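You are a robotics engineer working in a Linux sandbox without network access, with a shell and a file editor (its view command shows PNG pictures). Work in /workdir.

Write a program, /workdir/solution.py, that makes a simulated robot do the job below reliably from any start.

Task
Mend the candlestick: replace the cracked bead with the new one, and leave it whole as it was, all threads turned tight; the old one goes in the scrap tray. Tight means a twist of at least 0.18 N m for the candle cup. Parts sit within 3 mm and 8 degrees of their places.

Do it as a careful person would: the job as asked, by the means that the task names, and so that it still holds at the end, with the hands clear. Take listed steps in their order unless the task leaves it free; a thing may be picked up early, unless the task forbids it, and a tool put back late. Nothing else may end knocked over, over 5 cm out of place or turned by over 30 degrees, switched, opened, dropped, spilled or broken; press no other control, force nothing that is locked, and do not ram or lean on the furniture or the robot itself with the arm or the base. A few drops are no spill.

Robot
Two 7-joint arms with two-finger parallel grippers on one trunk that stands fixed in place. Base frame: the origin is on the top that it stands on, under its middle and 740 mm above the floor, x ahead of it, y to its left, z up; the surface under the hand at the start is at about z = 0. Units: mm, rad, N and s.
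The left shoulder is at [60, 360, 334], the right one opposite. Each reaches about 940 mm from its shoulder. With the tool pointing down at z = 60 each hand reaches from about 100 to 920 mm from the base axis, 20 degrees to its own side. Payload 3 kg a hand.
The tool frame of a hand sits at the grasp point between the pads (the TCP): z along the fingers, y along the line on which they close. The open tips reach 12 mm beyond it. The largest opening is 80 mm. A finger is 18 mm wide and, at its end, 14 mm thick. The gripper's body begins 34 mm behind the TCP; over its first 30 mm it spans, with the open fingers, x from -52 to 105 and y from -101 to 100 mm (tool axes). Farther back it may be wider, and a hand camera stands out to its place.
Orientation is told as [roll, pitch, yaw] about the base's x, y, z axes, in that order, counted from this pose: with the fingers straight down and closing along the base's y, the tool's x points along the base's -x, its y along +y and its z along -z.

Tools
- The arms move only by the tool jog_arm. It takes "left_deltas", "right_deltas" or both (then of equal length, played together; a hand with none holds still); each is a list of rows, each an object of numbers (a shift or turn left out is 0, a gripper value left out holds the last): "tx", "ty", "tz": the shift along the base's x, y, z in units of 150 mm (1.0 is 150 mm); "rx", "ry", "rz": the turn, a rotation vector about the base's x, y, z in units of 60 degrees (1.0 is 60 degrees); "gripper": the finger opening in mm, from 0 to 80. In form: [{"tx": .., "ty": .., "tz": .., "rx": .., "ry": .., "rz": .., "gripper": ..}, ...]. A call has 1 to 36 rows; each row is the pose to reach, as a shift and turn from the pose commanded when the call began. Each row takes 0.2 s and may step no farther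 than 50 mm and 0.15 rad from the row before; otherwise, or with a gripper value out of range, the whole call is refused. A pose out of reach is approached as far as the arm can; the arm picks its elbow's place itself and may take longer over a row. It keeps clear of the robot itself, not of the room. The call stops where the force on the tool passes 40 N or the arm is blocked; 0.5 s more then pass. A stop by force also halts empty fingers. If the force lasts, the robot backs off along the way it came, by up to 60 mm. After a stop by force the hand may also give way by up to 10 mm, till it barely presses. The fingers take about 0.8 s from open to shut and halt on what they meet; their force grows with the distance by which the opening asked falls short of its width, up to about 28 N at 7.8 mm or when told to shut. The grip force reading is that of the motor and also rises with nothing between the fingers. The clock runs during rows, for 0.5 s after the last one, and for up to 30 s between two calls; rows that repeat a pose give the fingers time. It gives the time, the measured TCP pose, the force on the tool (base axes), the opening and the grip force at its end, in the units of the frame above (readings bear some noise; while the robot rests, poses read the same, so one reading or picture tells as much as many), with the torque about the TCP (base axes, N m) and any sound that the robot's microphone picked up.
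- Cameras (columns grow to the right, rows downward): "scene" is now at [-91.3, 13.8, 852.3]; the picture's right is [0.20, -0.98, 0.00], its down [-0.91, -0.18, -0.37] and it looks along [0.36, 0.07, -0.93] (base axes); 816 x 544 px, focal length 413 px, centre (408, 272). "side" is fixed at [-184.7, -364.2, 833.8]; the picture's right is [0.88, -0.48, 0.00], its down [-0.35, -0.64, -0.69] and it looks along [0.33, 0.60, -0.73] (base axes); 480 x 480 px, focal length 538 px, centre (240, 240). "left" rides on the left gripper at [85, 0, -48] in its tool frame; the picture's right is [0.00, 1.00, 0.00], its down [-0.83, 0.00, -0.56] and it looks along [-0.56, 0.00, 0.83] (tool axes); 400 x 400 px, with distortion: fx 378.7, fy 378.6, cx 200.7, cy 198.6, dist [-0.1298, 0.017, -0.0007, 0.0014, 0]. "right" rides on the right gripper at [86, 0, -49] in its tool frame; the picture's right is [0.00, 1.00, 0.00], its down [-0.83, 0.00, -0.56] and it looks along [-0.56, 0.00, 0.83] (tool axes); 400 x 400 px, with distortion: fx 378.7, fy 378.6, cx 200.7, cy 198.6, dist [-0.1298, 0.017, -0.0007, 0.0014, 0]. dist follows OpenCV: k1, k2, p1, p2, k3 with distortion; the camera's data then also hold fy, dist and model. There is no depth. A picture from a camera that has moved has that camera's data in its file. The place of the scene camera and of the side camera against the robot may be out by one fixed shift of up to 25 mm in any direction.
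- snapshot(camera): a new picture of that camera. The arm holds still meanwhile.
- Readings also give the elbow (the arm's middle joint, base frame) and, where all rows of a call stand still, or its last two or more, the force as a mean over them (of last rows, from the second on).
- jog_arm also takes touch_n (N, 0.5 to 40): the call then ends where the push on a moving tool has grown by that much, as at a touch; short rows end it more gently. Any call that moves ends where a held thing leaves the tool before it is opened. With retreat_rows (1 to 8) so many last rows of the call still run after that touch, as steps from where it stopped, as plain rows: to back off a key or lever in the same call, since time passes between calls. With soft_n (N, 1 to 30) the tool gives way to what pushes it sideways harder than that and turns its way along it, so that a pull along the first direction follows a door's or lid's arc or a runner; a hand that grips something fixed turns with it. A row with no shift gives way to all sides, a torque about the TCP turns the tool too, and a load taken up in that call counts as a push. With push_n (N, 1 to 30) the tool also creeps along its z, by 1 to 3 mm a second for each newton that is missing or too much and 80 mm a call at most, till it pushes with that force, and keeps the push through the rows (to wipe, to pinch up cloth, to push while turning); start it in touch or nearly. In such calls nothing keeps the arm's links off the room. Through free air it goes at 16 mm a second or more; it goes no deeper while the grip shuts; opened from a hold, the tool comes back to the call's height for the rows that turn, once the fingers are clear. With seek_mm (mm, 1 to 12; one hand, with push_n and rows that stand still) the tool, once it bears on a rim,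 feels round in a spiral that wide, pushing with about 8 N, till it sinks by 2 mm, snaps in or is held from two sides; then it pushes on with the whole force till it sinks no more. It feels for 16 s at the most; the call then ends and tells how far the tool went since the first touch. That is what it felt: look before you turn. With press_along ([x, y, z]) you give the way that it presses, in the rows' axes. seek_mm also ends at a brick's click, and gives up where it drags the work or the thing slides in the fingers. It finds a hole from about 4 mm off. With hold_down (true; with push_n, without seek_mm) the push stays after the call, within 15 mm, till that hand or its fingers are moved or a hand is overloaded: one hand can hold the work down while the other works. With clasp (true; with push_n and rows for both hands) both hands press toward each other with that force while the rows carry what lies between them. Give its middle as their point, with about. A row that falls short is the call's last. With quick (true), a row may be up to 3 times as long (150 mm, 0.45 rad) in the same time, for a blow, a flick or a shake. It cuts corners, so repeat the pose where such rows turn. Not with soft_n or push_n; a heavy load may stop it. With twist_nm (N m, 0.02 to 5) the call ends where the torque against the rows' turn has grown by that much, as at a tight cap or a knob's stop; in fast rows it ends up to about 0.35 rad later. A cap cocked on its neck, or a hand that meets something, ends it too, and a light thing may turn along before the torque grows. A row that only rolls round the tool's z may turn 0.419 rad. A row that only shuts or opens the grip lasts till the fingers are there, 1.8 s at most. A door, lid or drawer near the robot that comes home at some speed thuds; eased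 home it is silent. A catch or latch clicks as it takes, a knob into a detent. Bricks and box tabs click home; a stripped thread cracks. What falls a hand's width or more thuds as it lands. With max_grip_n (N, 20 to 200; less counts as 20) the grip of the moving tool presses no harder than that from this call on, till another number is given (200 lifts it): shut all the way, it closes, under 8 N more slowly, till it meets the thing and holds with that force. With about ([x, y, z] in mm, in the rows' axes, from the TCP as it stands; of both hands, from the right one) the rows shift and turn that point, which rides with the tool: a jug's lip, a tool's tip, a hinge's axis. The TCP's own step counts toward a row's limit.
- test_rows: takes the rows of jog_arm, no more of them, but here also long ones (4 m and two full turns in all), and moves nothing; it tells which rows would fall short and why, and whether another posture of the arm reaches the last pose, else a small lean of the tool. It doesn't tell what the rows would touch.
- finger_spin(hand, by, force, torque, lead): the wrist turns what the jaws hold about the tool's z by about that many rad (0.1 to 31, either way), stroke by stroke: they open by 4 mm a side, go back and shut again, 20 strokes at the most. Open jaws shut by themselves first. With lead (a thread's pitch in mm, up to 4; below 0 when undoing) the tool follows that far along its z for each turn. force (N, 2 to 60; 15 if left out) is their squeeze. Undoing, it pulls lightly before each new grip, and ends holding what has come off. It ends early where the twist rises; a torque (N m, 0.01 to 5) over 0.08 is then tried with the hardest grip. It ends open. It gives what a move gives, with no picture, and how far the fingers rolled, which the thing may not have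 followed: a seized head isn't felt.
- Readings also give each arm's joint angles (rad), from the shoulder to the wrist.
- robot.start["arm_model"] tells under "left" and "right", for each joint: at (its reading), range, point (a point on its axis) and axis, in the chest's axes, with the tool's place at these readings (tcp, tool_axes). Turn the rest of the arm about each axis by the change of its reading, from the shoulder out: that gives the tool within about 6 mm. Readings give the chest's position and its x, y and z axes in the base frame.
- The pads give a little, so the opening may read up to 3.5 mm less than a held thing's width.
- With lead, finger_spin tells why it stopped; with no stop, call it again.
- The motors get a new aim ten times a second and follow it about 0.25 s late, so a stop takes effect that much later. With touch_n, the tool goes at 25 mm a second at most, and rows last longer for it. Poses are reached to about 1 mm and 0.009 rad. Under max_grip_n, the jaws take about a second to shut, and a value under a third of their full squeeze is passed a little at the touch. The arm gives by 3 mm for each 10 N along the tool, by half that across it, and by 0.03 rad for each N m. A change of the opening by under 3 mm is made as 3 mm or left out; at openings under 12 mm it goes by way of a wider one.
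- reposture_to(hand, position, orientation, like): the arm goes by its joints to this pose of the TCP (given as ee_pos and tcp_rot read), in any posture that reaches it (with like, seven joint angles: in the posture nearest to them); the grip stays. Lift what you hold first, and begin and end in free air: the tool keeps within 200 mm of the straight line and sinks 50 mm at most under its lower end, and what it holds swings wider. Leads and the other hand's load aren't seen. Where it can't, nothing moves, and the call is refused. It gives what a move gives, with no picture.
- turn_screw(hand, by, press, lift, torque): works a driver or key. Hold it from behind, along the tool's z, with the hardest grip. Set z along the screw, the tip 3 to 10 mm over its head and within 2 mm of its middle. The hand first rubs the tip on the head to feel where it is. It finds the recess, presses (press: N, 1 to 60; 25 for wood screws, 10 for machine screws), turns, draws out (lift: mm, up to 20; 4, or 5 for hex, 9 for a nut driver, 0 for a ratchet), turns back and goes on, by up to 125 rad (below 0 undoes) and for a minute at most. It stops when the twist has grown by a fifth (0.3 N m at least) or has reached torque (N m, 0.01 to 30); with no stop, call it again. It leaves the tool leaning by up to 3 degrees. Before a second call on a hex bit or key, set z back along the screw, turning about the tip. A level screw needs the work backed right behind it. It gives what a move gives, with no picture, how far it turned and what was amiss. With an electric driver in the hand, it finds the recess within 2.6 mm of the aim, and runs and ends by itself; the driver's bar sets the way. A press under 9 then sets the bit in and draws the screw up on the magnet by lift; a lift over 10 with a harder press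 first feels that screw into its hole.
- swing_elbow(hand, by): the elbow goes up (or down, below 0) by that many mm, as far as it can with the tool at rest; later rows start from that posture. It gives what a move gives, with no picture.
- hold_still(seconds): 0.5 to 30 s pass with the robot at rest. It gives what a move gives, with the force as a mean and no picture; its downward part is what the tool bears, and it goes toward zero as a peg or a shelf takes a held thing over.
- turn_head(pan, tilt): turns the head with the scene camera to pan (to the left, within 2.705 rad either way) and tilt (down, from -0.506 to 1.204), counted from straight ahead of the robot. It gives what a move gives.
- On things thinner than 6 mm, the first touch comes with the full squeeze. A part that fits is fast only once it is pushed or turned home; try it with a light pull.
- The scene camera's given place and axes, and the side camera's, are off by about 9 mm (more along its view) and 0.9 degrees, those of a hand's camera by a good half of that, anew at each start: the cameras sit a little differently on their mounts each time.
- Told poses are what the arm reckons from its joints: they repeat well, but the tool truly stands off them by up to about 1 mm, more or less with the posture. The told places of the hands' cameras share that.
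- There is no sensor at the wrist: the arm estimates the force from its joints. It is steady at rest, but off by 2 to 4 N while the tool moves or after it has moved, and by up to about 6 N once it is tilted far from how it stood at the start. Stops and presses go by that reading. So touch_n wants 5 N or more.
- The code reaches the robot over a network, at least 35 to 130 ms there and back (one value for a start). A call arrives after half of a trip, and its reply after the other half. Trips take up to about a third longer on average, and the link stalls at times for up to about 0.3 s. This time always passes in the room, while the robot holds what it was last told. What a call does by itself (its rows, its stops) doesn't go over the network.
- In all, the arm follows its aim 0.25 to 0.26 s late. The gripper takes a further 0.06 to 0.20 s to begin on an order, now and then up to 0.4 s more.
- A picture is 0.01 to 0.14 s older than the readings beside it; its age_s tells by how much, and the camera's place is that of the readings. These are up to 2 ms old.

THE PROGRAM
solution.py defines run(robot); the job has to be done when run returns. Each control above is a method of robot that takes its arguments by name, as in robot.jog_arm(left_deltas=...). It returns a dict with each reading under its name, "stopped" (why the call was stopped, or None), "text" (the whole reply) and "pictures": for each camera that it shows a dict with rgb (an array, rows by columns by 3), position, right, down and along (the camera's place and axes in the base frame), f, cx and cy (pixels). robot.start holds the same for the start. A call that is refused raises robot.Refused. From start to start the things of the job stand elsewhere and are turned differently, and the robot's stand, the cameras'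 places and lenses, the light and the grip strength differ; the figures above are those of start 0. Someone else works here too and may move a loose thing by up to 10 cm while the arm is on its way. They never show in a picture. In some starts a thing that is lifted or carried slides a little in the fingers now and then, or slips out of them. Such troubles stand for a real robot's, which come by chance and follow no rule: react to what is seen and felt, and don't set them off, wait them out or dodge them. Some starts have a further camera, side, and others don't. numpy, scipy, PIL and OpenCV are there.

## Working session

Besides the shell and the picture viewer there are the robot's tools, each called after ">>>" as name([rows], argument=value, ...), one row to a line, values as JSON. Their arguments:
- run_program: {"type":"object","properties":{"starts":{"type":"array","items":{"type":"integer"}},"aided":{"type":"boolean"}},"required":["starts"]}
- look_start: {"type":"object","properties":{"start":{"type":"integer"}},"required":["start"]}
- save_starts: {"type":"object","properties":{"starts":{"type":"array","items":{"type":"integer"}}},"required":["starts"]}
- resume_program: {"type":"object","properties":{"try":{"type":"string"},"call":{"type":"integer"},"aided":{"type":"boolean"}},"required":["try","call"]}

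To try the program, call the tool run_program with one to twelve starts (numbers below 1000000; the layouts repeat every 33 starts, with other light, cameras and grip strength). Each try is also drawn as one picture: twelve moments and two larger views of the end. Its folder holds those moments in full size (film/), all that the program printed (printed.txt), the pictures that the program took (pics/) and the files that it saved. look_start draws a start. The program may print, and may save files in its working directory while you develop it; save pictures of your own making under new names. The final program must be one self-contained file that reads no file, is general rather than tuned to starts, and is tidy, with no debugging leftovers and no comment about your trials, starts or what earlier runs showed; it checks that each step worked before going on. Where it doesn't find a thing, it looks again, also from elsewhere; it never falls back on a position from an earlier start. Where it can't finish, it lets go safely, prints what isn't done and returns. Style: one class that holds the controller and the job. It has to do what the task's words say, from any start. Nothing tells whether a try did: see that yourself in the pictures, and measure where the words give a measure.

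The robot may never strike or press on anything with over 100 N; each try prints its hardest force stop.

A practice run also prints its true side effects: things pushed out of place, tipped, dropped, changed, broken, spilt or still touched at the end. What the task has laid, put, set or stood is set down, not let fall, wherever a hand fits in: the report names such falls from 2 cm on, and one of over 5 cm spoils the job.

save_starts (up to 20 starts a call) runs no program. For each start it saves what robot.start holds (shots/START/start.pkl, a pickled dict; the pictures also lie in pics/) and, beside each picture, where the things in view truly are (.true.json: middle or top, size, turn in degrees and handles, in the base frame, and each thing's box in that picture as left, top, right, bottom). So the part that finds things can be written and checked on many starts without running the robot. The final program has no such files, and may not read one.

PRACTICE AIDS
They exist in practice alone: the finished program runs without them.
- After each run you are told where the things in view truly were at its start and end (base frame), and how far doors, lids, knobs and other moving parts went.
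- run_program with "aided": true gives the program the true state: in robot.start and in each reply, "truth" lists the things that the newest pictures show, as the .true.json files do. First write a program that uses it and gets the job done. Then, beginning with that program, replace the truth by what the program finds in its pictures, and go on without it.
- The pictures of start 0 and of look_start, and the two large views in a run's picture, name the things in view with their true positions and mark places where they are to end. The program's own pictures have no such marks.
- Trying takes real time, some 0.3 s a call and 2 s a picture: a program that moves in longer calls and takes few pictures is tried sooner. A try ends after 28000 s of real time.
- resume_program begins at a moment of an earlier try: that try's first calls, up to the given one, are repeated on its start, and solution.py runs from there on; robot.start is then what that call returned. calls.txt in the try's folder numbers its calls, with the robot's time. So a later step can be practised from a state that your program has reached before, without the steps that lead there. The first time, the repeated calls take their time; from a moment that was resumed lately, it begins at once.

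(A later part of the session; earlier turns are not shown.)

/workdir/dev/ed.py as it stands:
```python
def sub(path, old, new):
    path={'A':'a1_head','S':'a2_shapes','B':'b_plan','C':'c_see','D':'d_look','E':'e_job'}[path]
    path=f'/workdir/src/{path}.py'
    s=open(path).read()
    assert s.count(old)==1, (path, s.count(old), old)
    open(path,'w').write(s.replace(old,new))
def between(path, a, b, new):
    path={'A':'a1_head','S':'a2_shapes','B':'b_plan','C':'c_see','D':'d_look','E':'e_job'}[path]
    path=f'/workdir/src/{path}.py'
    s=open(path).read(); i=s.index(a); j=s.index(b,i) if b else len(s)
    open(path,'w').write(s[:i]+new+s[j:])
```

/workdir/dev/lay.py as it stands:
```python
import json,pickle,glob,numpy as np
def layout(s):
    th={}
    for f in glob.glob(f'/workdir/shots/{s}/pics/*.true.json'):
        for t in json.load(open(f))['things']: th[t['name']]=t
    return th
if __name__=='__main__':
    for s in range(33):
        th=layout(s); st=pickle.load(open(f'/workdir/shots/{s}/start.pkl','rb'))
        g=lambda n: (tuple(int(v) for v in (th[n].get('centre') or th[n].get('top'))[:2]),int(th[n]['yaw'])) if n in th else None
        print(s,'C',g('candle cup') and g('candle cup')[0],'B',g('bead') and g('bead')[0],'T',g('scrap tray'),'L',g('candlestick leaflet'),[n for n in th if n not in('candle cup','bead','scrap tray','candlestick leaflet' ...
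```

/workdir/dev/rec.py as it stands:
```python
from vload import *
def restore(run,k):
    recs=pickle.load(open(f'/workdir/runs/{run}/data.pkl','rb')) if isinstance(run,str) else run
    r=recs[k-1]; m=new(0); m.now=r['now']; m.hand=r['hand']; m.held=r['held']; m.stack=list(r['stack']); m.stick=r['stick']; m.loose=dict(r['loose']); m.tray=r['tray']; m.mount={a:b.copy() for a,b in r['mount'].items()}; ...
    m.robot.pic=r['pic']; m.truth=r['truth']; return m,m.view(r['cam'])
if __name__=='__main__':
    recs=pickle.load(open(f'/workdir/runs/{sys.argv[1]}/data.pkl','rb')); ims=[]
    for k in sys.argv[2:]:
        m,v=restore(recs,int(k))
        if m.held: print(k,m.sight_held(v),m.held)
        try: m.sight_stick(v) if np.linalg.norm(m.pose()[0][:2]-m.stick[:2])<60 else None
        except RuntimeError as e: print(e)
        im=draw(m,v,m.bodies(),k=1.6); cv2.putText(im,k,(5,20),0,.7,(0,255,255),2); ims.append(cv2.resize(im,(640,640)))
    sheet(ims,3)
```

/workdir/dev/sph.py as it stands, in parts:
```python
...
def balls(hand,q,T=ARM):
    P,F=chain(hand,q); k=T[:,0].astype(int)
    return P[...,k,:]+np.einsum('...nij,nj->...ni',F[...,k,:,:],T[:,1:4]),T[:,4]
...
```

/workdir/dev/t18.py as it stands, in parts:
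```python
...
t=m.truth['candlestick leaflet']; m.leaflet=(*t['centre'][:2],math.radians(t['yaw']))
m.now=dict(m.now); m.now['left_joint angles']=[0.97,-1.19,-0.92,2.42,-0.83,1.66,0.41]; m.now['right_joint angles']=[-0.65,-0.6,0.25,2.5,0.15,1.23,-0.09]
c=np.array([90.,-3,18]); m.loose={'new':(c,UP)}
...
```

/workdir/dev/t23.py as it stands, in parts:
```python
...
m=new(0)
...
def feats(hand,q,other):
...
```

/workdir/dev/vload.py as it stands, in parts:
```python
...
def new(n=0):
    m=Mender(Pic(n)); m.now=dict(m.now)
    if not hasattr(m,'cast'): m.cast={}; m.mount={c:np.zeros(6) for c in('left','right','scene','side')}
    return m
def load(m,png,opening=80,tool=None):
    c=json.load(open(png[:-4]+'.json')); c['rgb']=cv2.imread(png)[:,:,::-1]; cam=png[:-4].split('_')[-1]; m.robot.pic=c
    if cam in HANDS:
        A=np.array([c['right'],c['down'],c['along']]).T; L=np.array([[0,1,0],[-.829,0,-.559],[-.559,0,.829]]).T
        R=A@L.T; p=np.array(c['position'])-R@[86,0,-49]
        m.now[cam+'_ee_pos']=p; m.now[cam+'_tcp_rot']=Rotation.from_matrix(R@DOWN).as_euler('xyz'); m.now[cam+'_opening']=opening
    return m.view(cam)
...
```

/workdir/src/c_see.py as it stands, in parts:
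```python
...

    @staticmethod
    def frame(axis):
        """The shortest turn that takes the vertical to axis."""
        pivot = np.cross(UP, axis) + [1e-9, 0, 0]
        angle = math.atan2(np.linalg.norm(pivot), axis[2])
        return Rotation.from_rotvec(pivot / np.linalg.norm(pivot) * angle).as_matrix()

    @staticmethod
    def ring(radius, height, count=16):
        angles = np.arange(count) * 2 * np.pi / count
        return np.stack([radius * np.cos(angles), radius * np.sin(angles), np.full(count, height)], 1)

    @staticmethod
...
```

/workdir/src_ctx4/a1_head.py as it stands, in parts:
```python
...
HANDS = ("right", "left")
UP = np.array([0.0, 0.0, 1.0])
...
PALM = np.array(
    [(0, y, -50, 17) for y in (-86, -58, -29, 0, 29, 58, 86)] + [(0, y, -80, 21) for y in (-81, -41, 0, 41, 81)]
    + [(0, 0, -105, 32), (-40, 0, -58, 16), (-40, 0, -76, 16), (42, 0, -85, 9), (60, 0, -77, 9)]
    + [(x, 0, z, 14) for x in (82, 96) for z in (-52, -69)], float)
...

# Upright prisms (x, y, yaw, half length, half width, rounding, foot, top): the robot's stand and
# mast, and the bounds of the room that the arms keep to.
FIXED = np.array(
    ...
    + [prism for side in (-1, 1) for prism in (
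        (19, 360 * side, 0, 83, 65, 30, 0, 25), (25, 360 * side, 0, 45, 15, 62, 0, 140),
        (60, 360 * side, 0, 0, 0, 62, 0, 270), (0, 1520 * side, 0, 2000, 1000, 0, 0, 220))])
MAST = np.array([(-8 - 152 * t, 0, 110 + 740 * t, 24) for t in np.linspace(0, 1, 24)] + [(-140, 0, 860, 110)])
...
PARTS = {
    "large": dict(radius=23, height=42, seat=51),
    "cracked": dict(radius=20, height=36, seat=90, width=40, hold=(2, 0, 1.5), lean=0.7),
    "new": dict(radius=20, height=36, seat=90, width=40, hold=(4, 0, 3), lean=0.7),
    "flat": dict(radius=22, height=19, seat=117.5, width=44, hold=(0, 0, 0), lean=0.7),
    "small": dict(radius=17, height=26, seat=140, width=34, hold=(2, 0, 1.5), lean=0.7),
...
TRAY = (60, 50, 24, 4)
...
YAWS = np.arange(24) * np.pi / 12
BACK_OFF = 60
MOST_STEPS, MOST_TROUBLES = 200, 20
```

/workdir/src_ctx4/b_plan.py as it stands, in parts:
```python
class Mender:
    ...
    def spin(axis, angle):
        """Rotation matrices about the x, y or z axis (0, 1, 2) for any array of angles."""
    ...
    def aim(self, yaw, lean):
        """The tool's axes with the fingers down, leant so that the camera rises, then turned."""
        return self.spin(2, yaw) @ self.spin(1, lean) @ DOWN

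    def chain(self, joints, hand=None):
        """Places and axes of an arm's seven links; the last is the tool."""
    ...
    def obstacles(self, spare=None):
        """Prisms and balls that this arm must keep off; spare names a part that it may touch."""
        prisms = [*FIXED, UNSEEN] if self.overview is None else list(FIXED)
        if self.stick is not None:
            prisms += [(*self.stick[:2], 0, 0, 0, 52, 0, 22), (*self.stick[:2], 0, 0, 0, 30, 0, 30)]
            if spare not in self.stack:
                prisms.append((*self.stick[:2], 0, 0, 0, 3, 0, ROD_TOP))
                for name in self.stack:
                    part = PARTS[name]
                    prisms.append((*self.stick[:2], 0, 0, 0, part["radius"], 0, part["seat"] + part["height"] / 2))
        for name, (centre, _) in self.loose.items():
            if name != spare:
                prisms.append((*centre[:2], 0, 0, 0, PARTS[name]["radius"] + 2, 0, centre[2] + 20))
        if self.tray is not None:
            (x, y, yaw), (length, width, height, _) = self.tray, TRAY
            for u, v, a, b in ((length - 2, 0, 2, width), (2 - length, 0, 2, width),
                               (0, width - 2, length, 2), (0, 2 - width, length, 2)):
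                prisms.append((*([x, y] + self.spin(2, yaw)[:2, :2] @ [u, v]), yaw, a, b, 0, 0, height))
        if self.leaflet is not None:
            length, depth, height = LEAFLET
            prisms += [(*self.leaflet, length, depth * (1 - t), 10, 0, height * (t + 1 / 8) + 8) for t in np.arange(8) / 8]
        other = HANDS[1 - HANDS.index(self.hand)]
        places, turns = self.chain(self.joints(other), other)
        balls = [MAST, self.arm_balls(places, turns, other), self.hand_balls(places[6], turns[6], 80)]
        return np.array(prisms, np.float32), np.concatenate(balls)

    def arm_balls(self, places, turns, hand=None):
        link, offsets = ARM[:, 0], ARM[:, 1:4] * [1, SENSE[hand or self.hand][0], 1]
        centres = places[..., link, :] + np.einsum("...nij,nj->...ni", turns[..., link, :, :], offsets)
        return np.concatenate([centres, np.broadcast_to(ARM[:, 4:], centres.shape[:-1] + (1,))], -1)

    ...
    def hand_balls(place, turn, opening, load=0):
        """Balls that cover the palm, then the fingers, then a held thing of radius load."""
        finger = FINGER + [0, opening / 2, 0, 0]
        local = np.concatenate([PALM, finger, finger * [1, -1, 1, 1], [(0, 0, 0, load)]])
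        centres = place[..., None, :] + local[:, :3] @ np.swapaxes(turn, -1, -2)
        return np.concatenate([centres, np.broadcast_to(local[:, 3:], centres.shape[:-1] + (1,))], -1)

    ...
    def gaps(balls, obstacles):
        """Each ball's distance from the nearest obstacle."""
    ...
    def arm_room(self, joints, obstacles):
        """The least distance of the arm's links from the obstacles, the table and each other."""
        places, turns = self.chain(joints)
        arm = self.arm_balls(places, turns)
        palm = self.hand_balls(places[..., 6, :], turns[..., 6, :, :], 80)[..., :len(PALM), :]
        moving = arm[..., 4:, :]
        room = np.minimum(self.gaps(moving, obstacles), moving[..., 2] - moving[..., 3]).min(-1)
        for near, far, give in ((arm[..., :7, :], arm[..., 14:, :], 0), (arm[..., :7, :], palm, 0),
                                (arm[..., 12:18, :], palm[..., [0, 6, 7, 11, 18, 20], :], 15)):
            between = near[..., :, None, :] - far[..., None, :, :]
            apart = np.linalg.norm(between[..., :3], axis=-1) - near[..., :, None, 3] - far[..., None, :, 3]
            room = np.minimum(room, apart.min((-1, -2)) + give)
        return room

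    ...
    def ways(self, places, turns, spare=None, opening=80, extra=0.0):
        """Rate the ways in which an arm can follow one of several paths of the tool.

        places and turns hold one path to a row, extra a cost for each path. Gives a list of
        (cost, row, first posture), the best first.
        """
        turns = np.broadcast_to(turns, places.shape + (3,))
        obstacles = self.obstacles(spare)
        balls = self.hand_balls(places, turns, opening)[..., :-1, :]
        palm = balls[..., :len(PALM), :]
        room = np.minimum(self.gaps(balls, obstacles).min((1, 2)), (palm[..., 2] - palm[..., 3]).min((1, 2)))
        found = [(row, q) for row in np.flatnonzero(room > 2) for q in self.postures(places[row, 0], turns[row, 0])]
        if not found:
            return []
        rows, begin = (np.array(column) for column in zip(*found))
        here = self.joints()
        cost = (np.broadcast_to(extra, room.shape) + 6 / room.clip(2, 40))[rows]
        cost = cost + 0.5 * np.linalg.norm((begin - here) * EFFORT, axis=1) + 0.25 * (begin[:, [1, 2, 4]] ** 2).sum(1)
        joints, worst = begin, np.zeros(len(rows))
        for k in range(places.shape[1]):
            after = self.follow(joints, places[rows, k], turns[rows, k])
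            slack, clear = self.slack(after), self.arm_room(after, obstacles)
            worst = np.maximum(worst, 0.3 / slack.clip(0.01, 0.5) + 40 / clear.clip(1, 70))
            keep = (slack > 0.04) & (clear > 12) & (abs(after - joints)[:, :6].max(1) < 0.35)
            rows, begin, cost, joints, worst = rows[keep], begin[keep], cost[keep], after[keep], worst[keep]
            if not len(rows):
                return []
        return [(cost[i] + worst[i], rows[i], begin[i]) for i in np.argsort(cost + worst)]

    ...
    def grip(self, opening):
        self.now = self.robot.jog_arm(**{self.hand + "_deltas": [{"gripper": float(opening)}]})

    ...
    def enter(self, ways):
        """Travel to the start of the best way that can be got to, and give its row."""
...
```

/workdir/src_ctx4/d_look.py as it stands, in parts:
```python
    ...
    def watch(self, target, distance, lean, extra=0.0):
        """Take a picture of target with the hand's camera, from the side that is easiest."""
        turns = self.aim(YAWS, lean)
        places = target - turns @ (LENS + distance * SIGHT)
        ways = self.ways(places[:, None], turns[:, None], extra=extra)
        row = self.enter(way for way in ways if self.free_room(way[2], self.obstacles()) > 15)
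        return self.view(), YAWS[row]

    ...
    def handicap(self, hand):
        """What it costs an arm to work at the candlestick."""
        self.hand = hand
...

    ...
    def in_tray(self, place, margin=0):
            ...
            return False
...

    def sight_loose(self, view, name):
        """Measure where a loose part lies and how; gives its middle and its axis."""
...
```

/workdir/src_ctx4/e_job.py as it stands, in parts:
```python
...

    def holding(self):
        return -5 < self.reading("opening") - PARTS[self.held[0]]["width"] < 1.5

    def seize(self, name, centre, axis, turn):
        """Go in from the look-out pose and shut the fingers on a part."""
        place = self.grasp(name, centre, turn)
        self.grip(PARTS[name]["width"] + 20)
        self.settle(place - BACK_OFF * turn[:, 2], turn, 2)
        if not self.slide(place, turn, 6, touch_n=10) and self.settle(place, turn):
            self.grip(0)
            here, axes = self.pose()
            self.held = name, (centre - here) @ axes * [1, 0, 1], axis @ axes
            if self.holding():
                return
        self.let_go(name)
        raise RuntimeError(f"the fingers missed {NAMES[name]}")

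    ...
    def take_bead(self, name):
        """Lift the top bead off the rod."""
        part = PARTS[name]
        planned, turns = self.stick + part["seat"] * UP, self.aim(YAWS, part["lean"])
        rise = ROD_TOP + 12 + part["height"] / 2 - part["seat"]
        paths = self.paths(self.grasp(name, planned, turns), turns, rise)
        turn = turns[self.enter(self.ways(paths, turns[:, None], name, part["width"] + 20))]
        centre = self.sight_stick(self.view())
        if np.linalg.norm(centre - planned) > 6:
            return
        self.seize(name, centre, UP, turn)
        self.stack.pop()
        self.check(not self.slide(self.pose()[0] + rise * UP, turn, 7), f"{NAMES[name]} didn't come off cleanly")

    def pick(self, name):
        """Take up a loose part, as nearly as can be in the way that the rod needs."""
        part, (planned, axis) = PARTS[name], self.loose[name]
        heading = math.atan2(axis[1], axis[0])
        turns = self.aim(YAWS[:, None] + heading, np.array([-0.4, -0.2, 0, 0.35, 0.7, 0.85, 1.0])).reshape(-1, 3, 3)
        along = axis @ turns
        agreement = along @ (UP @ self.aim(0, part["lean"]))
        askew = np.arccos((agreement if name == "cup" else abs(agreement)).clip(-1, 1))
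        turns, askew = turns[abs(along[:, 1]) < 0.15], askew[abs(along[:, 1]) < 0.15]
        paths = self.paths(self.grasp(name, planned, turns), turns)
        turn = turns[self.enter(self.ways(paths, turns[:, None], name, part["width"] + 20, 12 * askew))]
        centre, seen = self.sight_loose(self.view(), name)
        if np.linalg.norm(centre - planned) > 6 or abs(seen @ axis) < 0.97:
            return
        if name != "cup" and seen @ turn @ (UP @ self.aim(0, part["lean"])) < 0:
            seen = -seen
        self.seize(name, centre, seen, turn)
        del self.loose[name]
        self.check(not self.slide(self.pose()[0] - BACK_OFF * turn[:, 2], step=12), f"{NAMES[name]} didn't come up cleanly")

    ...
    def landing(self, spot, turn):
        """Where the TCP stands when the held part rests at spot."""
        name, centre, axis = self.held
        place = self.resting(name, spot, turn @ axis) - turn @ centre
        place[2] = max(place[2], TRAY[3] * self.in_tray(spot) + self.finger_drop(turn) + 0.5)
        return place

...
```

View /workdir/view/m.png

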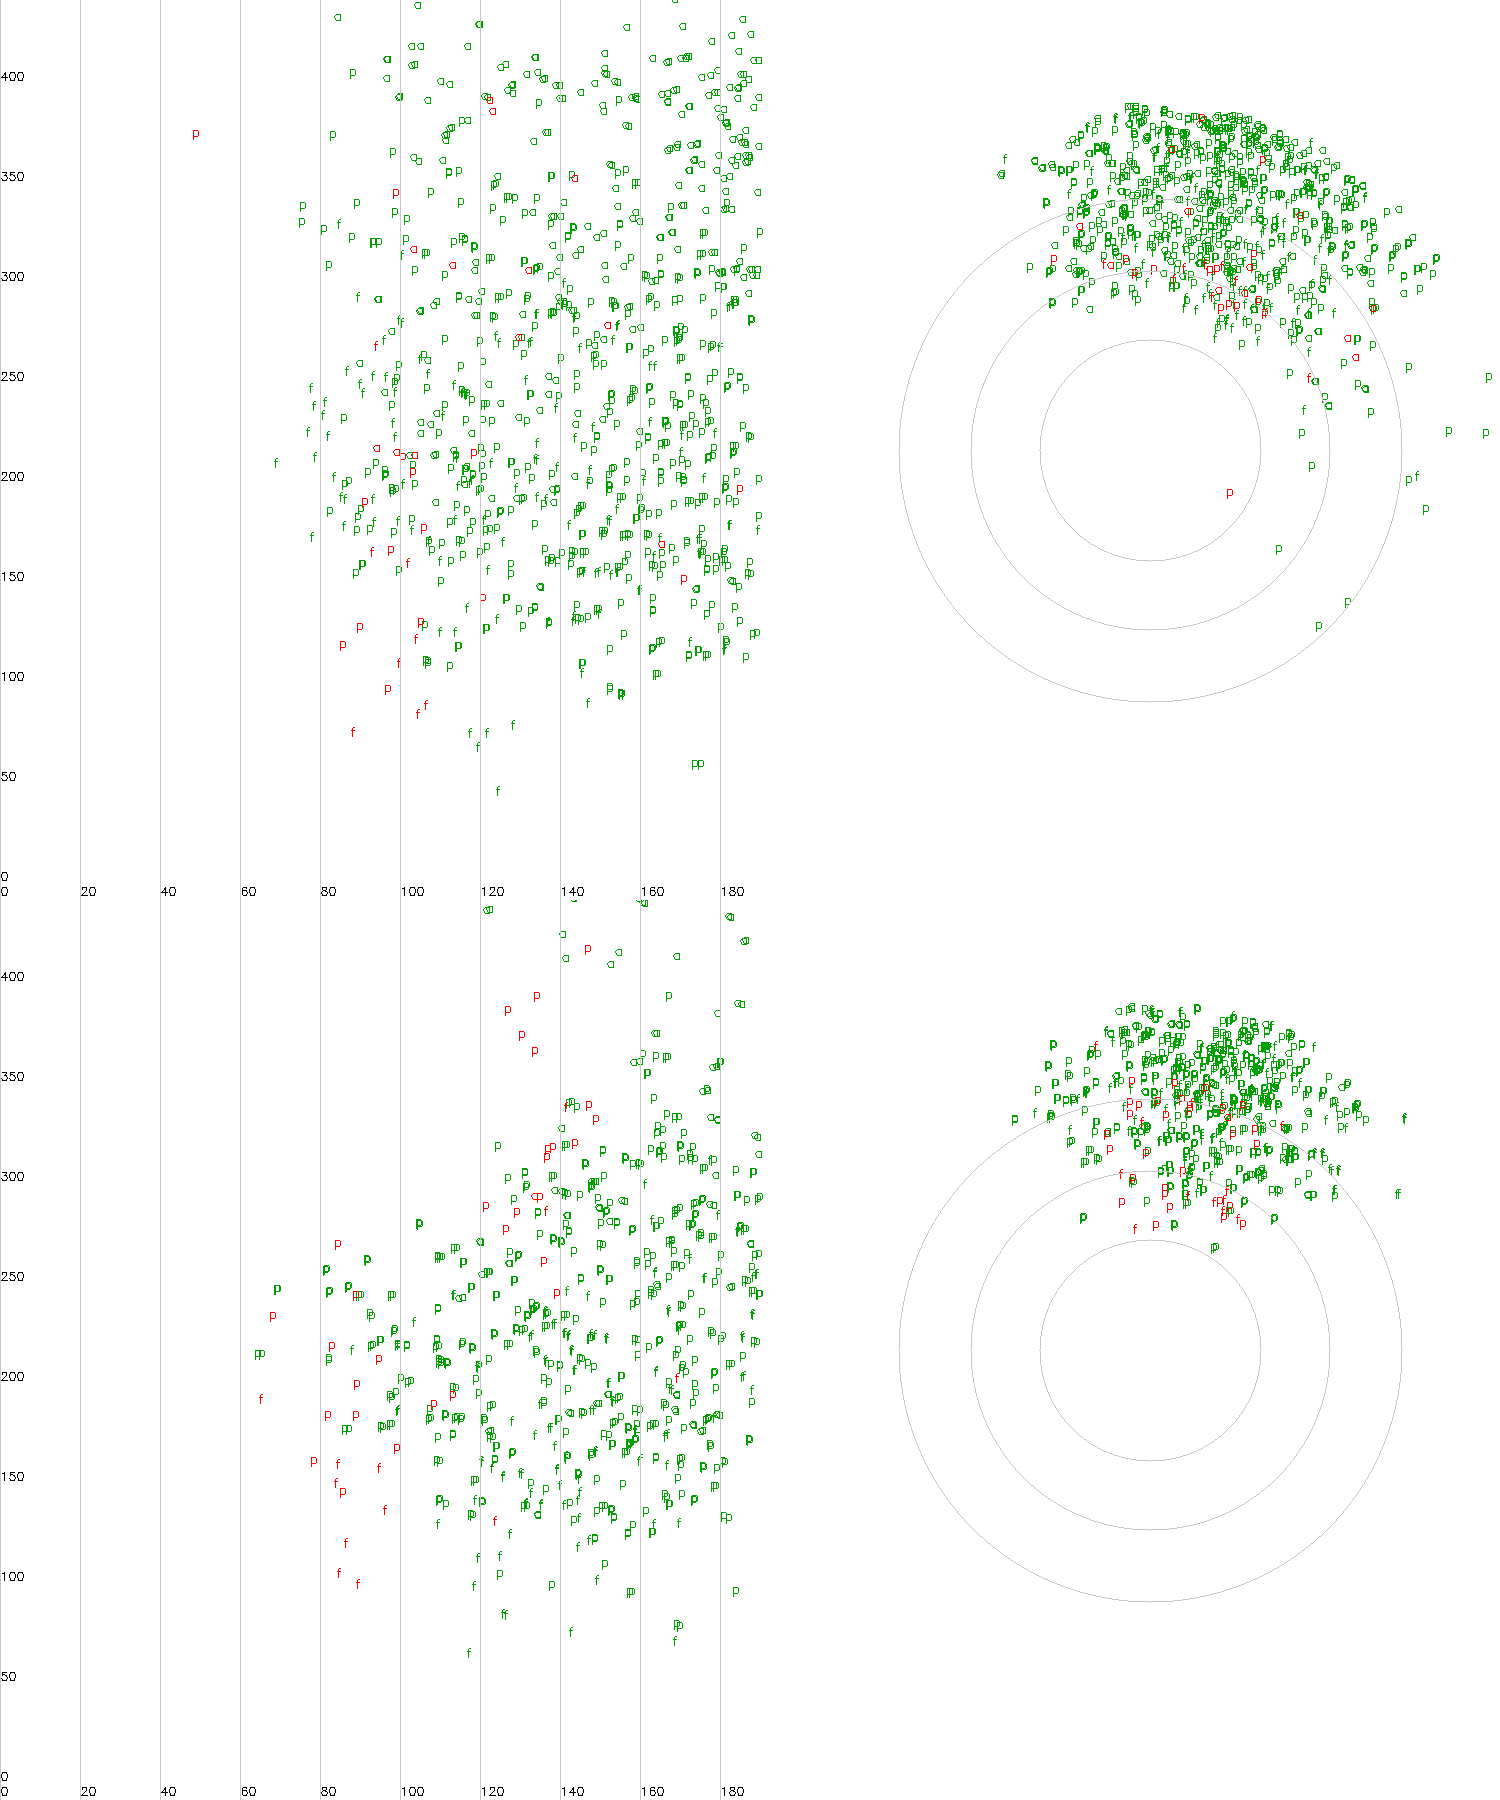

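```bash
cd /workdir/dev; cat > e2.py <<'E'
from ed import *
sub('A','''        (19, 360 * side, 0, 83, 65, 30, 0, 25), (25, 360 * side, 0, 45, 15, 62, 0, 140),
        (60, 360 * side, 0, 0, 0, 62, 0, 270), (0, 1520 * side, 0, 2000, 1000, 0, 0, 220))])''','''        (19, 360 * side, 0, 83, 65, 36, 0, 25), (20, 360 * side, 0, 45, 0, 102, 0, 165),
        (60, 360 * side, 0, 0, 0, 88, 0, 270), (0, 1520 * side, 0, 2000, 1000, 0, 0, 220))])''')
sub('B','''        balls = [MAST, self.arm_balls(places, turns, other), self.hand_balls(places[6], turns[6], 80)]
        return np.array(prisms, np.float32), np.concatenate(balls)''','''        balls = np.r_[self.arm_balls(places, turns, other), self.hand_balls(places[6], turns[6], 80)]
        return np.array(prisms, np.float32), np.r_[MAST, balls + [0, 0, 0, 22]]''')
sub('B','((arm[..., :7, :], arm[..., 14:, :], 0), (arm[..., :7, :], palm, 0),','((arm[..., :7, :], arm[..., 14:, :], -6), (arm[..., :7, :], palm, -6),')
E
python3 e2.py; cat > t25.py <<'E'
from t23 import *
m.overview=1
def room(d,q):
    m.hand=h=d['hand']; m.now[HANDS[1-HANDS.index(h)]+'_joint angles']=d['other']; ob=m.obstacles(); pl,tu=m.chain(q)
    return min(m.gaps(m.hand_balls(pl[6],tu[6],80)[:-1],ob).min()-2, m.arm_room(q,ob)-12)
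ok=np.array([room(d,d['end']) for d in D if d['res']=='ok']); print('ok forbidden',(ok<0).mean(),(ok<-10).mean())
for d in D:
    if d['res']!='ok' and room(d,d['q'])>0:
        f=feats(d['hand'],d['q'],d['other']); e=sorted(f,key=f.get)[:4]; pl,tu=m.chain(d['q']); print(d['hand'][0],round(room(d,d['q'])),round(room(d,d['q0'])),d['q'].round(1),pl[6].round(),[(k,round(f[k])) for k in e])
E
python3 t25.py
```

```text
ok forbidden 0.09794893260778569 0.020510673922143157
r 3 17 [ 1.   0.1  0.3  2.9  0.4  1.  -0.2] [  26. -218.   71.] [('fin-own', 5), ('cam-own', 6), ('palm-own', 23), ('l7-fore', 43)]
r 1 17 [0.9 0.1 0.6 3.  0.1 1.  0.5] [  65. -226.   74.] [('fin-own', 3), ('cam-own', 13), ('palm-own', 29), ('l7-fore', 43)]
r 5 83 [ 0.4 -0.3  0.9  2.4  1.2  1.1  0.1] [ 78. 156. 328.] [('fin-oarm', 29), ('l7-fore', 43), ('palm-oarm', 46), ('palm-fore', 76)]
r 15 -8 [0.4 0.8 1.  2.2 0.4 0.7 1.9] [ 39. 161. 113.] [('cam-oth', 17), ('l7-fore', 25), ('palm-oth', 46), ('fin-oth', 57)]
l 4 36 [ 1.   0.   0.5  2.7 -2.3 -0.2  2. ] [ 17.  45. 122.] [('fin-plate', 6), ('palm-mast', 6), ('l7-fore', 24), ('fin-mast', 24)]
l 9 -3 [ 2.6 -0.3 -0.9  2.9  2.7 -0.5 -2. ] [ 51. 163. 145.] [('cam-own', 22), ('l7-sh', 27), ('wr-sh', 31), ('wr-mast', 41)]
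l 29 -19 [ 1.6 -0.   0.1  2.9  2.6  0.1 -1.6] [ 69. 112.  77.] [('palm-mast', 31), ('fin-stand', 35), ('palm-plate', 40), ('fin-plate', 43)]
```

```bash
cd /workdir/dev; cat t18.py; cat t7.py | head -30; python3 - <<'E'
import json,glob
for n in range(33):
    T={t['name']:t for t in json.load(open(f'/workdir/shots/{n}/pics/000_scene.true.json'))} if 0 else None
f=glob.glob('/workdir/shots/7/pics/*scene.true.json')[0]; print(open(f).read()[:600])
E
```

```text
from rec import *
recs=pickle.load(open(f'/workdir/runs/020_start7/data.pkl','rb')); m,v=restore(recs,len(recs)); m.overview={}
t=m.truth['candlestick leaflet']; m.leaflet=(*t['centre'][:2],math.radians(t['yaw']))
m.now=dict(m.now); m.now['left_joint angles']=[0.97,-1.19,-0.92,2.42,-0.83,1.66,0.41]; m.now['right_joint angles']=[-0.65,-0.6,0.25,2.5,0.15,1.23,-0.09]
c=np.array([90.,-3,18]); m.loose={'new':(c,UP)}
for hold in ((4,0,3),(0,0,7),(-4,0,6),(4,0,7)):
  PARTS['new']['hold']=hold; res=[]
  for side in (-0.4,-0.2,0,0.2,0.4):
    for lean in np.arange(-0.8,1.3,0.1):
        Y=np.arange(48)*np.pi/24
        turns=m.spin(2,Y)@m.spin(0,side)@m.spin(1,lean)@DOWN; paths=m.paths(m.grasp('new',c,turns),turns)
        balls=m.hand_balls(paths,np.broadcast_to(turns[:,None],paths.shape+(3,)),56)[...,:-1,:]; palm=balls[...,:len(PALM),:]
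        room=np.minimum(m.gaps(balls,m.obstacles('new')).min((1,2)),(palm[...,2]-palm[...,3]).min((1,2)))
        if room.max()>2:
            out=''
            for m.hand in HANDS:
                w=m.ways(paths,turns[:,None],'new',56); out+=f' | {m.hand} '+(f'{w[0][0]:.1f} yaw {Y[w[0][1]]:.2f} room {room[w[0][1]]:.0f} {w[0][2].round(1)}' if w else '')
            res.append((room.max(),f'side {side} lean {lean:.1f} room {room.max():.0f} yaw {Y[room.argmax()]:.2f} rise {paths[room.argmax(),2,2]-18:.0f}'+out))
  print(hold); [print('  ',r[1]) for r in sorted(res)[::-1][:7]]
from vload import *
from lay import layout
for n in range(40):
    m=new(n); th=layout(n); v=load(m,f'/workdir/shots/{n}/pics/000_scene.png'); t0=time.time()
    O=np.array([150.,0,0]); S=np.array([*th['candle cup']['centre'][:2],0])
    p,_,sc=m.locate(v,'stick',O,350); m.stick=p; off=p-S
    out=f'{n:2d} S {off[:2].round()} {sc:.2f}'
    p,_,sc=m.locate(v,'new',O+18*UP,400); out+=f' | B {(p-th["bead"]["centre"]-off)[:2].round()} {sc:.2f}'
    t=th['scrap tray']; p,y,sc=m.locate(v,'tray',O,400); out+=f' | T {(p-(t.get("top") or t["centre"])-off)[:2].round()} {(math.degrees(y)-t["yaw"]+90)%180-90:.0f} {sc:.2f}'
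    t=th.get('candlestick leaflet'); p,y,sc=m.locate(v,'leaflet',np.array([450.,50,0]),300)
    out+=f' | L {(p-t["centre"]-off)[:2].round()} {(math.degrees(y)-t["yaw"]+90)%180-90:.0f} {sc:.2f}' if t else f' | L none {sc:.2f}'
    out+=' | false '+' '.join(f'{m.locate(v,k,O+15*UP,400)[2]:.2f}' for k in ('flat','small','cup'))
    print(out,m.cast['scene'].round(2),round(time.time()-t0,1),flush=True)
{"time_s": 0.0, "things": [{"name": "candlestick foot", "centre": [215.0, 126.0, 81.0], "size": [103.0, 103.0, 162.0], "yaw": -154.0, "tilt": 0, "foot_top_z": [0.0, 162.0], "box": [309, 277, 358, 323]}, {"name": "large bead", "centre": [215.0, 126.0, 51.0], "size": [46.0, 46.0, 42.0], "yaw": -154.0, "tilt": 0, "foot_top_z": [30.0, 72.0], "box": [319, 285, 341, 305]}, {"name": "bead", "centre": [90.0, -3.0, 18.0], "size": [40.0, 40.0, 36.0], "yaw": 27.0, "tilt": 0, "foot_top_z": [0.0, 36.0], "box": [390, 339, 410, 349]}, {"name": "flat bead", "centre": [215.0, 126.0, 117.0], "size": [44.0, 44.0
```

```bash
cd /workdir/dev; cat lay.py; python3 - <<'E'
from lay import layout
import numpy as np
for n in range(33):
    t=layout(n); tr=t['scrap tray']; l=t.get('candlestick leaflet')
    b=np.array(t['bead']['centre'][:2]); s=np.array(t['candle cup']['centre'][:2])
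    print(n,'S',s,'B',b,'r',round(np.hypot(*b)),'dS',round(np.hypot(*(b-s))),'T',(tr.get('top') or tr['centre'])[:2],tr['yaw'],'L',l and (l['centre'][:2],l['yaw']))
E
```

```text
import json,pickle,glob,numpy as np
def layout(s):
    th={}
    for f in glob.glob(f'/workdir/shots/{s}/pics/*.true.json'):
        for t in json.load(open(f))['things']: th[t['name']]=t
    return th
if __name__=='__main__':
    for s in range(33):
        th=layout(s); st=pickle.load(open(f'/workdir/shots/{s}/start.pkl','rb'))
        g=lambda n: (tuple(int(v) for v in (th[n].get('centre') or th[n].get('top'))[:2]),int(th[n]['yaw'])) if n in th else None
        print(s,'C',g('candle cup') and g('candle cup')[0],'B',g('bead') and g('bead')[0],'T',g('scrap tray'),'L',g('candlestick leaflet'),[n for n in th if n not in('candle cup','bead','scrap tray','candlestick leaflet','small bead','flat bead','large bead','cracked bead','candlestick foot')],'side' in st['pictures'],np.round(st['head pan, tilt'],2))
0 S [265. 124.] B [ 84. 128.] r 153 dS 181 T [172.0, -121.0] 148.0 L ([471.0, 207.0], -96.0)
1 S [189.  42.] B [247. -98.] r 266 dS 152 T [43.0, -156.0] -82.0 L ([428.0, 24.0], -79.0)
2 S [  53. -144.] B [268. -89.] r 282 dS 222 T [230.0, -318.0] -62.0 L ([427.0, -97.0], -92.0)
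3 S [264. -37.] B [ 222. -159.] r 273 dS 129 T [61.0, -137.0] -71.0 L ([482.0, 93.0], -81.0)
4 S [184. 111.] B [155.  -8.] r 155 dS 122 T [154.0, -183.0] 67.0 L ([403.0, 108.0], -102.0)
5 S [277. -24.] B [185. 107.] r 214 dS 160 T [102.0, -164.0] 177.0 L ([497.0, 57.0], -88.0)
6 S [177. 141.] B [18. 92.] r 94 dS 166 T [139.0, -86.0] -5.0 L ([404.0, 216.0], -99.0)
7 S [215. 126.] B [90. -3.] r 90 dS 180 T [40.0, -154.0] -58.0 L ([440.0, 206.0], -87.0)
8 S [164. 241.] B [91. 43.] r 101 dS 211 T [179.0, -139.0] 116.0 L ([475.0, 83.0], -78.0)
9 S [100. 134.] B [124.  26.] r 127 dS 111 T [58.0, -150.0] -111.0 L ([437.0, 128.0], -102.0)
10 S [156. 127.] B [108. -20.] r 110 dS 155 T [144.0, -161.0] -58.0 L ([374.0, 209.0], -94.0)
11 S [237. -67.] B [  45. -158.] r 164 dS 212 T [211.0, -224.0] -9.0 L ([505.0, -84.0], -89.0)
12 S [169. 142.] B [153.  13.] r 154 dS 130 T [71.0, -157.0] -74.0 L ([439.0, 68.0], -84.0)
13 S [130. 146.] B [181.   3.] r 181 dS 152 T [67.0, -167.0] -99.0 L ([432.0, -40.0], -70.0)
14 S [238. -16.] B [111. 109.] r 156 dS 178 T [74.0, -141.0] 104.0 L ([474.0, -90.0], -83.0)
15 S [240. -79.] B [109.  39.] r 116 dS 176 T [85.0, 163.0] 119.0 L None
16 S [ 50. 183.] B [222. 125.] r 255 dS 182 T [145.0, -6.0] -19.0 L ([413.0, 91.0], -100.0)
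17 S [100. 157.] B [129. -31.] r 133 dS 190 T [137.0, -166.0] -128.0 L ([436.0, 148.0], -84.0)
18 S [ 91. 205.] B [175.  48.] r 181 dS 178 T [155.0, -139.0] -163.0 L ([413.0, 108.0], -100.0)
19 S [138.  25.] B [ 39. -87.] r 95 dS 149 T [70.0, 202.0] -169.0 L None
20 S [122.   3.] B [ 34. 154.] r 158 dS 175 T [45.0, -161.0] 102.0 L ([391.0, 97.0], -103.0)
21 S [127. 133.] B [195.  21.] r 196 dS 131 T [144.0, -157.0] -61.0 L ([401.0, 0.0], -92.0)
22 S [204. 142.] B [231. -48.] r 236 dS 192 T [225.0, -161.0] -111.0 L ([482.0, 95.0], -80.0)
23 S [194. 147.] B [166. -47.] r 173 dS 196 T [101.0, -177.0] -121.0 L ([426.0, 146.0], -98.0)
24 S [109. 109.] B [239.  66.] r 248 dS 137 T [152.0, -147.0] -82.0 L ([404.0, 1.0], -88.0)
25 S [226. 109.] B [ 89. -62.] r 108 dS 219 T [199.0, -67.0] 105.0 L ([462.0, 164.0], -84.0)
26 S [266.   6.] B [133. -25.] r 135 dS 137 T [74.0, -167.0] -69.0 L ([481.0, 13.0], -87.0)
27 S [  18. -173.] B [108. -75.] r 131 dS 133 T [157.0, 52.0] 109.0 L None
28 S [257.  18.] B [  67. -121.] r 138 dS 235 T [226.0, -152.0] -178.0 L ([464.0, 16.0], -84.0)
29 S [127.  44.] B [160. -84.] r 181 dS 132 T [80.0, -191.0] -98.0 L ([447.0, 148.0], -83.0)
30 S [195. 108.] B [  11. -120.] r 121 dS 293 T [197.0, -53.0] 2.0 L ([403.0, -97.0], -86.0)
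31 S [ 79. 165.] B [210.  39.] r 214 dS 182 T [176.0, -115.0] 58.0 L ([437.0, 3.0], -85.0)
32 S [164. 113.] B [212.  -8.] r 212 dS 130 T [46.0, -164.0] -79.0 L ([458.0, 183.0], -105.0)
```

```bash
cd /workdir/dev; cat > e3.py <<'E'
from ed import *
between('E','''    @staticmethod
    def finger_drop''','''    def holding''','''    @staticmethod
    def finger_drop(name, turns):
        """How far the lowest corner of the fingers lies under the TCP when they stand around a part."""
        return 9 * abs(turns[..., 2, 0]) + (PARTS[name]["width"] / 2 + 22) * abs(turns[..., 2, 1]) - 12 * turns[..., 2, 2]

    def grasp(self, name, centre, turns):
        """Where the TCP goes to take a part, high enough for the fingers to clear the table."""
        places = centre - turns @ PARTS[name]["hold"]
        places[..., 2] = np.maximum(places[..., 2], TRAY[3] * self.in_tray(centre) + self.finger_drop(name, turns) + 2.5)
        return places

''')
sub('E','self.finger_drop(turn) + 0.5','self.finger_drop(name, turn) + 0.5')
between('E','''    def pick(self''','''        centre, seen = self.sight_loose''','''    def grasps(self, name, yaws, tips):
        """Tool axes, tipped sideways by tips, with which to take a loose part, and the ways to them."""
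        part, (centre, axis) = PARTS[name], self.loose[name]
        leant = self.spin(0, np.array(tips)[:, None]) @ self.aim(0, LEANS)
        turns = (self.spin(2, yaws + math.atan2(axis[1], axis[0]))[:, None, None] @ leant).reshape(-1, 3, 3)
        places, along = self.grasp(name, centre, turns), axis @ turns
        agreement = along @ (UP @ self.aim(0, part["lean"]))
        askew = np.arccos((agreement if name == "cup" else abs(agreement)).clip(-1, 1))
        on_pads = (abs(np.einsum("ni,nij->nj", centre - places, turns)) < PADS).all(1)
        keep = on_pads & (abs(along[:, 1]) < 0.15 + max(tips))
        turns, paths = turns[keep], self.paths(places[keep], turns[keep])
        return turns, self.ways(paths, turns[:, None], name, part["width"] + 16, 12 * askew[keep])

    def pick(self, name):
        """Take up a loose part, as nearly as can be in the way that the rod needs."""
        part, (planned, axis) = PARTS[name], self.loose[name]
        turns, ways = self.grasps(name, YAWS, [0.0])
        if not ways:
            turns, ways = self.grasps(name, np.r_[YAWS, YAWS + YAWS[1] / 2], [-0.22, -0.11, 0.0, 0.11, 0.22])
        if not ways and np.linalg.norm(self.sight_loose(self.watch(planned, 220, 0.7)[0], name)[0] - planned) > 2:
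            return
        turn = turns[self.enter(ways)]
''')
sub('E','self.grip(PARTS[name]["width"] + 20)','self.grip(PARTS[name]["width"] + 16)')
sub('E','name, part["width"] + 20))]','name, part["width"] + 16))]')
sub('A','''BACK_OFF = 60''','''LEANS = np.array([-0.55, -0.4, -0.2, 0, 0.35, 0.55, 0.7, 0.85, 0.95, 1.05])
BACK_OFF = 60''')
sub('A','''
# Upright prisms''','''
# How far from the TCP a part's middle may lie for the pads to hold it (tool axes).
PADS = np.array([6.5, 5, 9.5])

# Upright prisms''')
sub('B','''        palm = balls[..., :len(PALM), :]
        room = np.minimum(self.gaps(balls, obstacles).min((1, 2)), (palm[..., 2] - palm[..., 3]).min((1, 2)))
''','''        palm = balls[..., :len(PALM), :]
        palm[..., 3] += 2
        room = np.minimum(self.gaps(balls, obstacles).min((1, 2)), (palm[..., 2] - palm[..., 3]).min((1, 2)))
''')
E
python3 e3.py; cat > t26.py <<'E'
from vload import *
from lay import layout
def setup(n):
    m=new(n); t=layout(n); m.overview={}
    m.stick=np.array([*t['candle cup']['centre'][:2],0.]); tr=t['scrap tray']; m.tray=(*(tr.get('top') or tr['centre'])[:2],math.radians(tr['yaw']))
    l=t.get('candlestick leaflet'); m.leaflet=l and (*l['centre'][:2],math.radians(l['yaw']))
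    m.loose={'new':(np.array(t['bead']['centre']),UP)}
    for h in HANDS: m.now[h+'_joint angles']=[-0.79,-0.62,0.37,2.5,0.22,1.24,-0.16]
    return m
def best(m,name):
    out=''
    for m.hand in HANDS:
        t0=time.time(); turns,w=m.grasps(name,YAWS,[0.]); st=1
        if not w: turns,w=m.grasps(name,np.r_[YAWS, YAWS + YAWS[1] / 2], [-0.22, -0.11, 0.0, 0.11, 0.22]); st=2
        out+=f' | {m.hand[0]} '+(f'st{st} {w[0][0]:4.1f} up {(UP@turns[w[0][1]]).round(2)} q56 {w[0][2][4:6].round(1)}' if w else 'NONE')+f' {time.time()-t0:.0f}s'
    return out
if __name__=='__main__':
    for n in range(33):
        m=setup(n); hc=[round(m.handicap(h),1) for h in HANDS]; m.stack=['large']; print(n,'hc',hc,best(m,'new'),flush=True)
E
python3 t26.py
```

```text
0 hc [np.float64(4.6), np.float64(8.7)]  | r st1  5.4 up [ 0.52  0.   -0.85] q56 [0.6 0.5] 0s | l st1  6.9 up [ 0.52  0.   -0.85] q56 [1.1 1. ] 0s
1 hc [np.float64(5.4), np.float64(6.6)]  | r st1  5.8 up [ 0.64  0.   -0.76] q56 [-1.4  0.9] 1s | l st1  3.8 up [ 0.64  0.   -0.76] q56 [-1.2  1. ] 0s
2 hc [np.float64(55.9), np.float64(13.1)]  | r st1  3.5 up [ 0.64  0.   -0.76] q56 [-1.  1.] 0s | l st1  4.0 up [ 0.64  0.   -0.76] q56 [-1.3  0.7] 0s
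3 hc [np.float64(5.6), np.float64(4.8)]  | r st1  3.4 up [ 0.64  0.   -0.76] q56 [0.7 0.8] 1s | l st1  3.3 up [ 0.64  0.   -0.76] q56 [0.1 1.4] 0s
4 hc [np.float64(5.7), np.float64(53.9)]  | r st1  7.2 up [ 0.52  0.   -0.85] q56 [1.4 0.3] 0s | l st1  6.2 up [ 0.52  0.   -0.85] q56 [-0.2  1. ] 0s
5 hc [np.float64(5.3), np.float64(4.9)]  | r st1  3.3 up [ 0.64  0.   -0.76] q56 [0.2 1.2] 1s | l st1  3.7 up [ 0.64  0.   -0.76] q56 [0.7 0.8] 1s
6 hc [np.float64(7.1), np.float64(54.6)]  | r st1  6.2 up [ 0.52  0.   -0.85] q56 [0.3 0.8] 0s | l st1  9.0 up [ 0.52  0.   -0.85] q56 [ 2.5 -0.1] 0s
7 hc [np.float64(4.7), np.float64(53.7)]  | r st2  7.0 up [ 0.73 -0.22 -0.64] q56 [1.2 0.7] 1s | l st2  6.0 up [ 0.75 -0.11 -0.66] q56 [-0.1  1.3] 0s
8 hc [np.float64(97.8), np.float64(59.5)]  | r st1  3.4 up [ 0.64  0.   -0.76] q56 [0.9 0.6] 0s | l st1  3.3 up [ 0.64  0.   -0.76] q56 [0.3 0.9] 0s
9 hc [np.float64(11.1), np.float64(54.8)]  | r st1  4.2 up [ 0.64  0.   -0.76] q56 [1.4 0.2] 0s | l st1  3.0 up [ 0.64  0.   -0.76] q56 [0.2 1.1] 0s
10 hc [np.float64(7.0), np.float64(54.3)]  | r st1  4.7 up [ 0.64  0.   -0.76] q56 [0.1 1. ] 0s | l st1  6.7 up [ 0.52  0.   -0.85] q56 [-0.2  1. ] 0s
11 hc [np.float64(6.7), np.float64(4.3)]  | r st1  6.3 up [ 0.64  0.   -0.76] q56 [1.2 1.2] 0s | l st1  4.5 up [ 0.64  0.   -0.76] q56 [0.7 0.5] 0s
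12 hc [np.float64(6.2), np.float64(54.0)]  | r st1  3.4 up [ 0.64  0.   -0.76] q56 [1.1 0.6] 0s | l st1  2.8 up [ 0.64  0.   -0.76] q56 [0.1 1.1] 0s
13 hc [np.float64(11.4), np.float64(54.5)]  | r st1  4.7 up [ 0.64  0.   -0.76] q56 [2.2 0.5] 1s | l st1  3.2 up [ 0.64  0.   -0.76] q56 [-0.1  1.2] 1s
14 hc [np.float64(5.6), np.float64(5.0)]  | r st1  3.2 up [ 0.64  0.   -0.76] q56 [0.4 1. ] 0s | l st1  3.5 up [ 0.64  0.   -0.76] q56 [0.5 0.8] 0s
15 hc [np.float64(7.1), np.float64(4.1)]  | r st1  4.4 up [ 0.64  0.   -0.76] q56 [0.  1.2] 0s | l st1  3.7 up [ 0.64  0.   -0.76] q56 [0.4 0.8] 0s
16 hc [np.float64(52.0), np.float64(57.6)]  | r st1  4.8 up [ 0.64  0.   -0.76] q56 [-2.2  0.6] 0s | l st1  3.8 up [ 0.64  0.   -0.76] q56 [-0.9  0.9] 0s
17 hc [np.float64(11.6), np.float64(54.9)]  | r st1  2.8 up [ 0.64  0.   -0.76] q56 [0.3 1. ] 0s | l st1  3.1 up [ 0.64  0.   -0.76] q56 [0.1 1.1] 0s
18 hc [np.float64(52.5), np.float64(60.3)]  | r st1  4.0 up [ 0.64  0.   -0.76] q56 [-0.3  1.3] 0s | l st1  5.3 up [ 0.64  0.   -0.76] q56 [-0.2  1.2] 1s
19 hc [np.float64(5.5), np.float64(6.9)]  | r st1  6.1 up [ 0.64  0.   -0.76] q56 [-2.4 -0.3] 0s | l st1  3.6 up [ 0.64  0.   -0.76] q56 [0.3 1. ] 0s
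20 hc [np.float64(6.8), np.float64(7.8)]  | r st1  4.8 up [ 0.64  0.   -0.76] q56 [0.9 0.5] 0s | l st1  7.0 up [ 0.64  0.   -0.76] q56 [1.2 1.3] 0s
21 hc [np.float64(7.6), np.float64(54.3)]  | r st1  7.2 up [ 0.34  0.   -0.94] q56 [0.2 0.6] 1s | l st1  6.4 up [ 0.52  0.   -0.85] q56 [-0.3  1. ] 1s
22 hc [np.float64(4.9), np.float64(53.8)]  | r st1  3.1 up [ 0.64  0.   -0.76] q56 [-0.2  1.2] 1s | l st1  4.0 up [ 0.64  0.   -0.76] q56 [1.2 0.6] 1s
23 hc [np.float64(6.2), np.float64(54.4)]  | r st1  3.9 up [ 0.64  0.   -0.76] q56 [-0.1  1.1] 1s | l st1  4.0 up [ 0.64  0.   -0.76] q56 [-0.   1.3] 0s
24 hc [np.float64(6.4), np.float64(54.3)]  | r st1  8.4 up [ 0.34  0.   -0.94] q56 [-0.8  0.7] 0s | l st1  7.4 up [ 0.52  0.   -0.85] q56 [-1.3  0.7] 0s
25 hc [np.float64(4.4), np.float64(10.7)]  | r st1  5.9 up [ 0.52  0.   -0.85] q56 [0.6 0.7] 0s | l st1  5.3 up [ 0.52  0.   -0.85] q56 [0.6 0.6] 0s
26 hc [np.float64(5.1), np.float64(5.2)]  | r st1  6.2 up [ 0.64  0.   -0.76] q56 [2.5 0.4] 0s | l st1  5.1 up [ 0.64  0.   -0.76] q56 [-0.1  1.2] 0s
27 hc [np.float64(57.5), np.float64(53.0)]  | r st1  3.3 up [ 0.64  0.   -0.76] q56 [0.3 0.9] 0s | l st1  3.0 up [ 0.64  0.   -0.76] q56 [0. 1.] 0s
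28 hc [np.float64(5.1), np.float64(5.5)]  | r st1  4.7 up [ 0.64  0.   -0.76] q56 [0.9 0.8] 0s | l st1  3.4 up [ 0.64  0.   -0.76] q56 [0.6 0.8] 0s
29 hc [np.float64(5.7), np.float64(8.4)]  | r st1  3.3 up [ 0.64  0.   -0.76] q56 [0.7 0.7] 1s | l st1  3.0 up [ 0.64  0.   -0.76] q56 [0.3 1. ] 0s
30 hc [np.float64(5.8), np.float64(54.0)]  | r st1  7.4 up [ 0.64  0.   -0.76] q56 [-2.4 -0.4] 0s | l st1  4.7 up [ 0.64  0.   -0.76] q56 [0.5 0.9] 0s
31 hc [np.float64(12.6), np.float64(55.7)]  | r st1  4.8 up [ 0.64  0.   -0.76] q56 [-0.4  1.3] 1s | l st1  3.5 up [ 0.64  0.   -0.76] q56 [-0.4  1.2] 1s
32 hc [np.float64(4.9), np.float64(53.7)]  | r st1  5.3 up [ 0.64  0.   -0.76] q56 [2.5 0.5] 1s | l st1  3.5 up [ 0.64  0.   -0.76] q56 [-0.4  1.3] 0s
```

```bash
cd /workdir/dev; ls; head -50 mock.py 2>/dev/null
```

```text
base.py
col.py
col2.py
e1.py
e10.py
e11.py
e2.py
e3.py
e4.py
e5.py
e6.py
e7.py
e8.py
e9.py
ed.py
geo.py
kin.py
kin2.py
lay.py
log.py
mont.py
rec.py
sh.sh
sph.py
study.py
t1.py
t10.py
t11.py
t12.py
t13.py
t14.py
t15.py
t16.py
t17.py
t18.py
t2.py
t20.py
t21.py
t22.py
t23.py
t24.py
t25.py
t26.py
t3.py
t4.py
t5.py
t6.py
t7.py
t8.py
t9.py
vload.py
```

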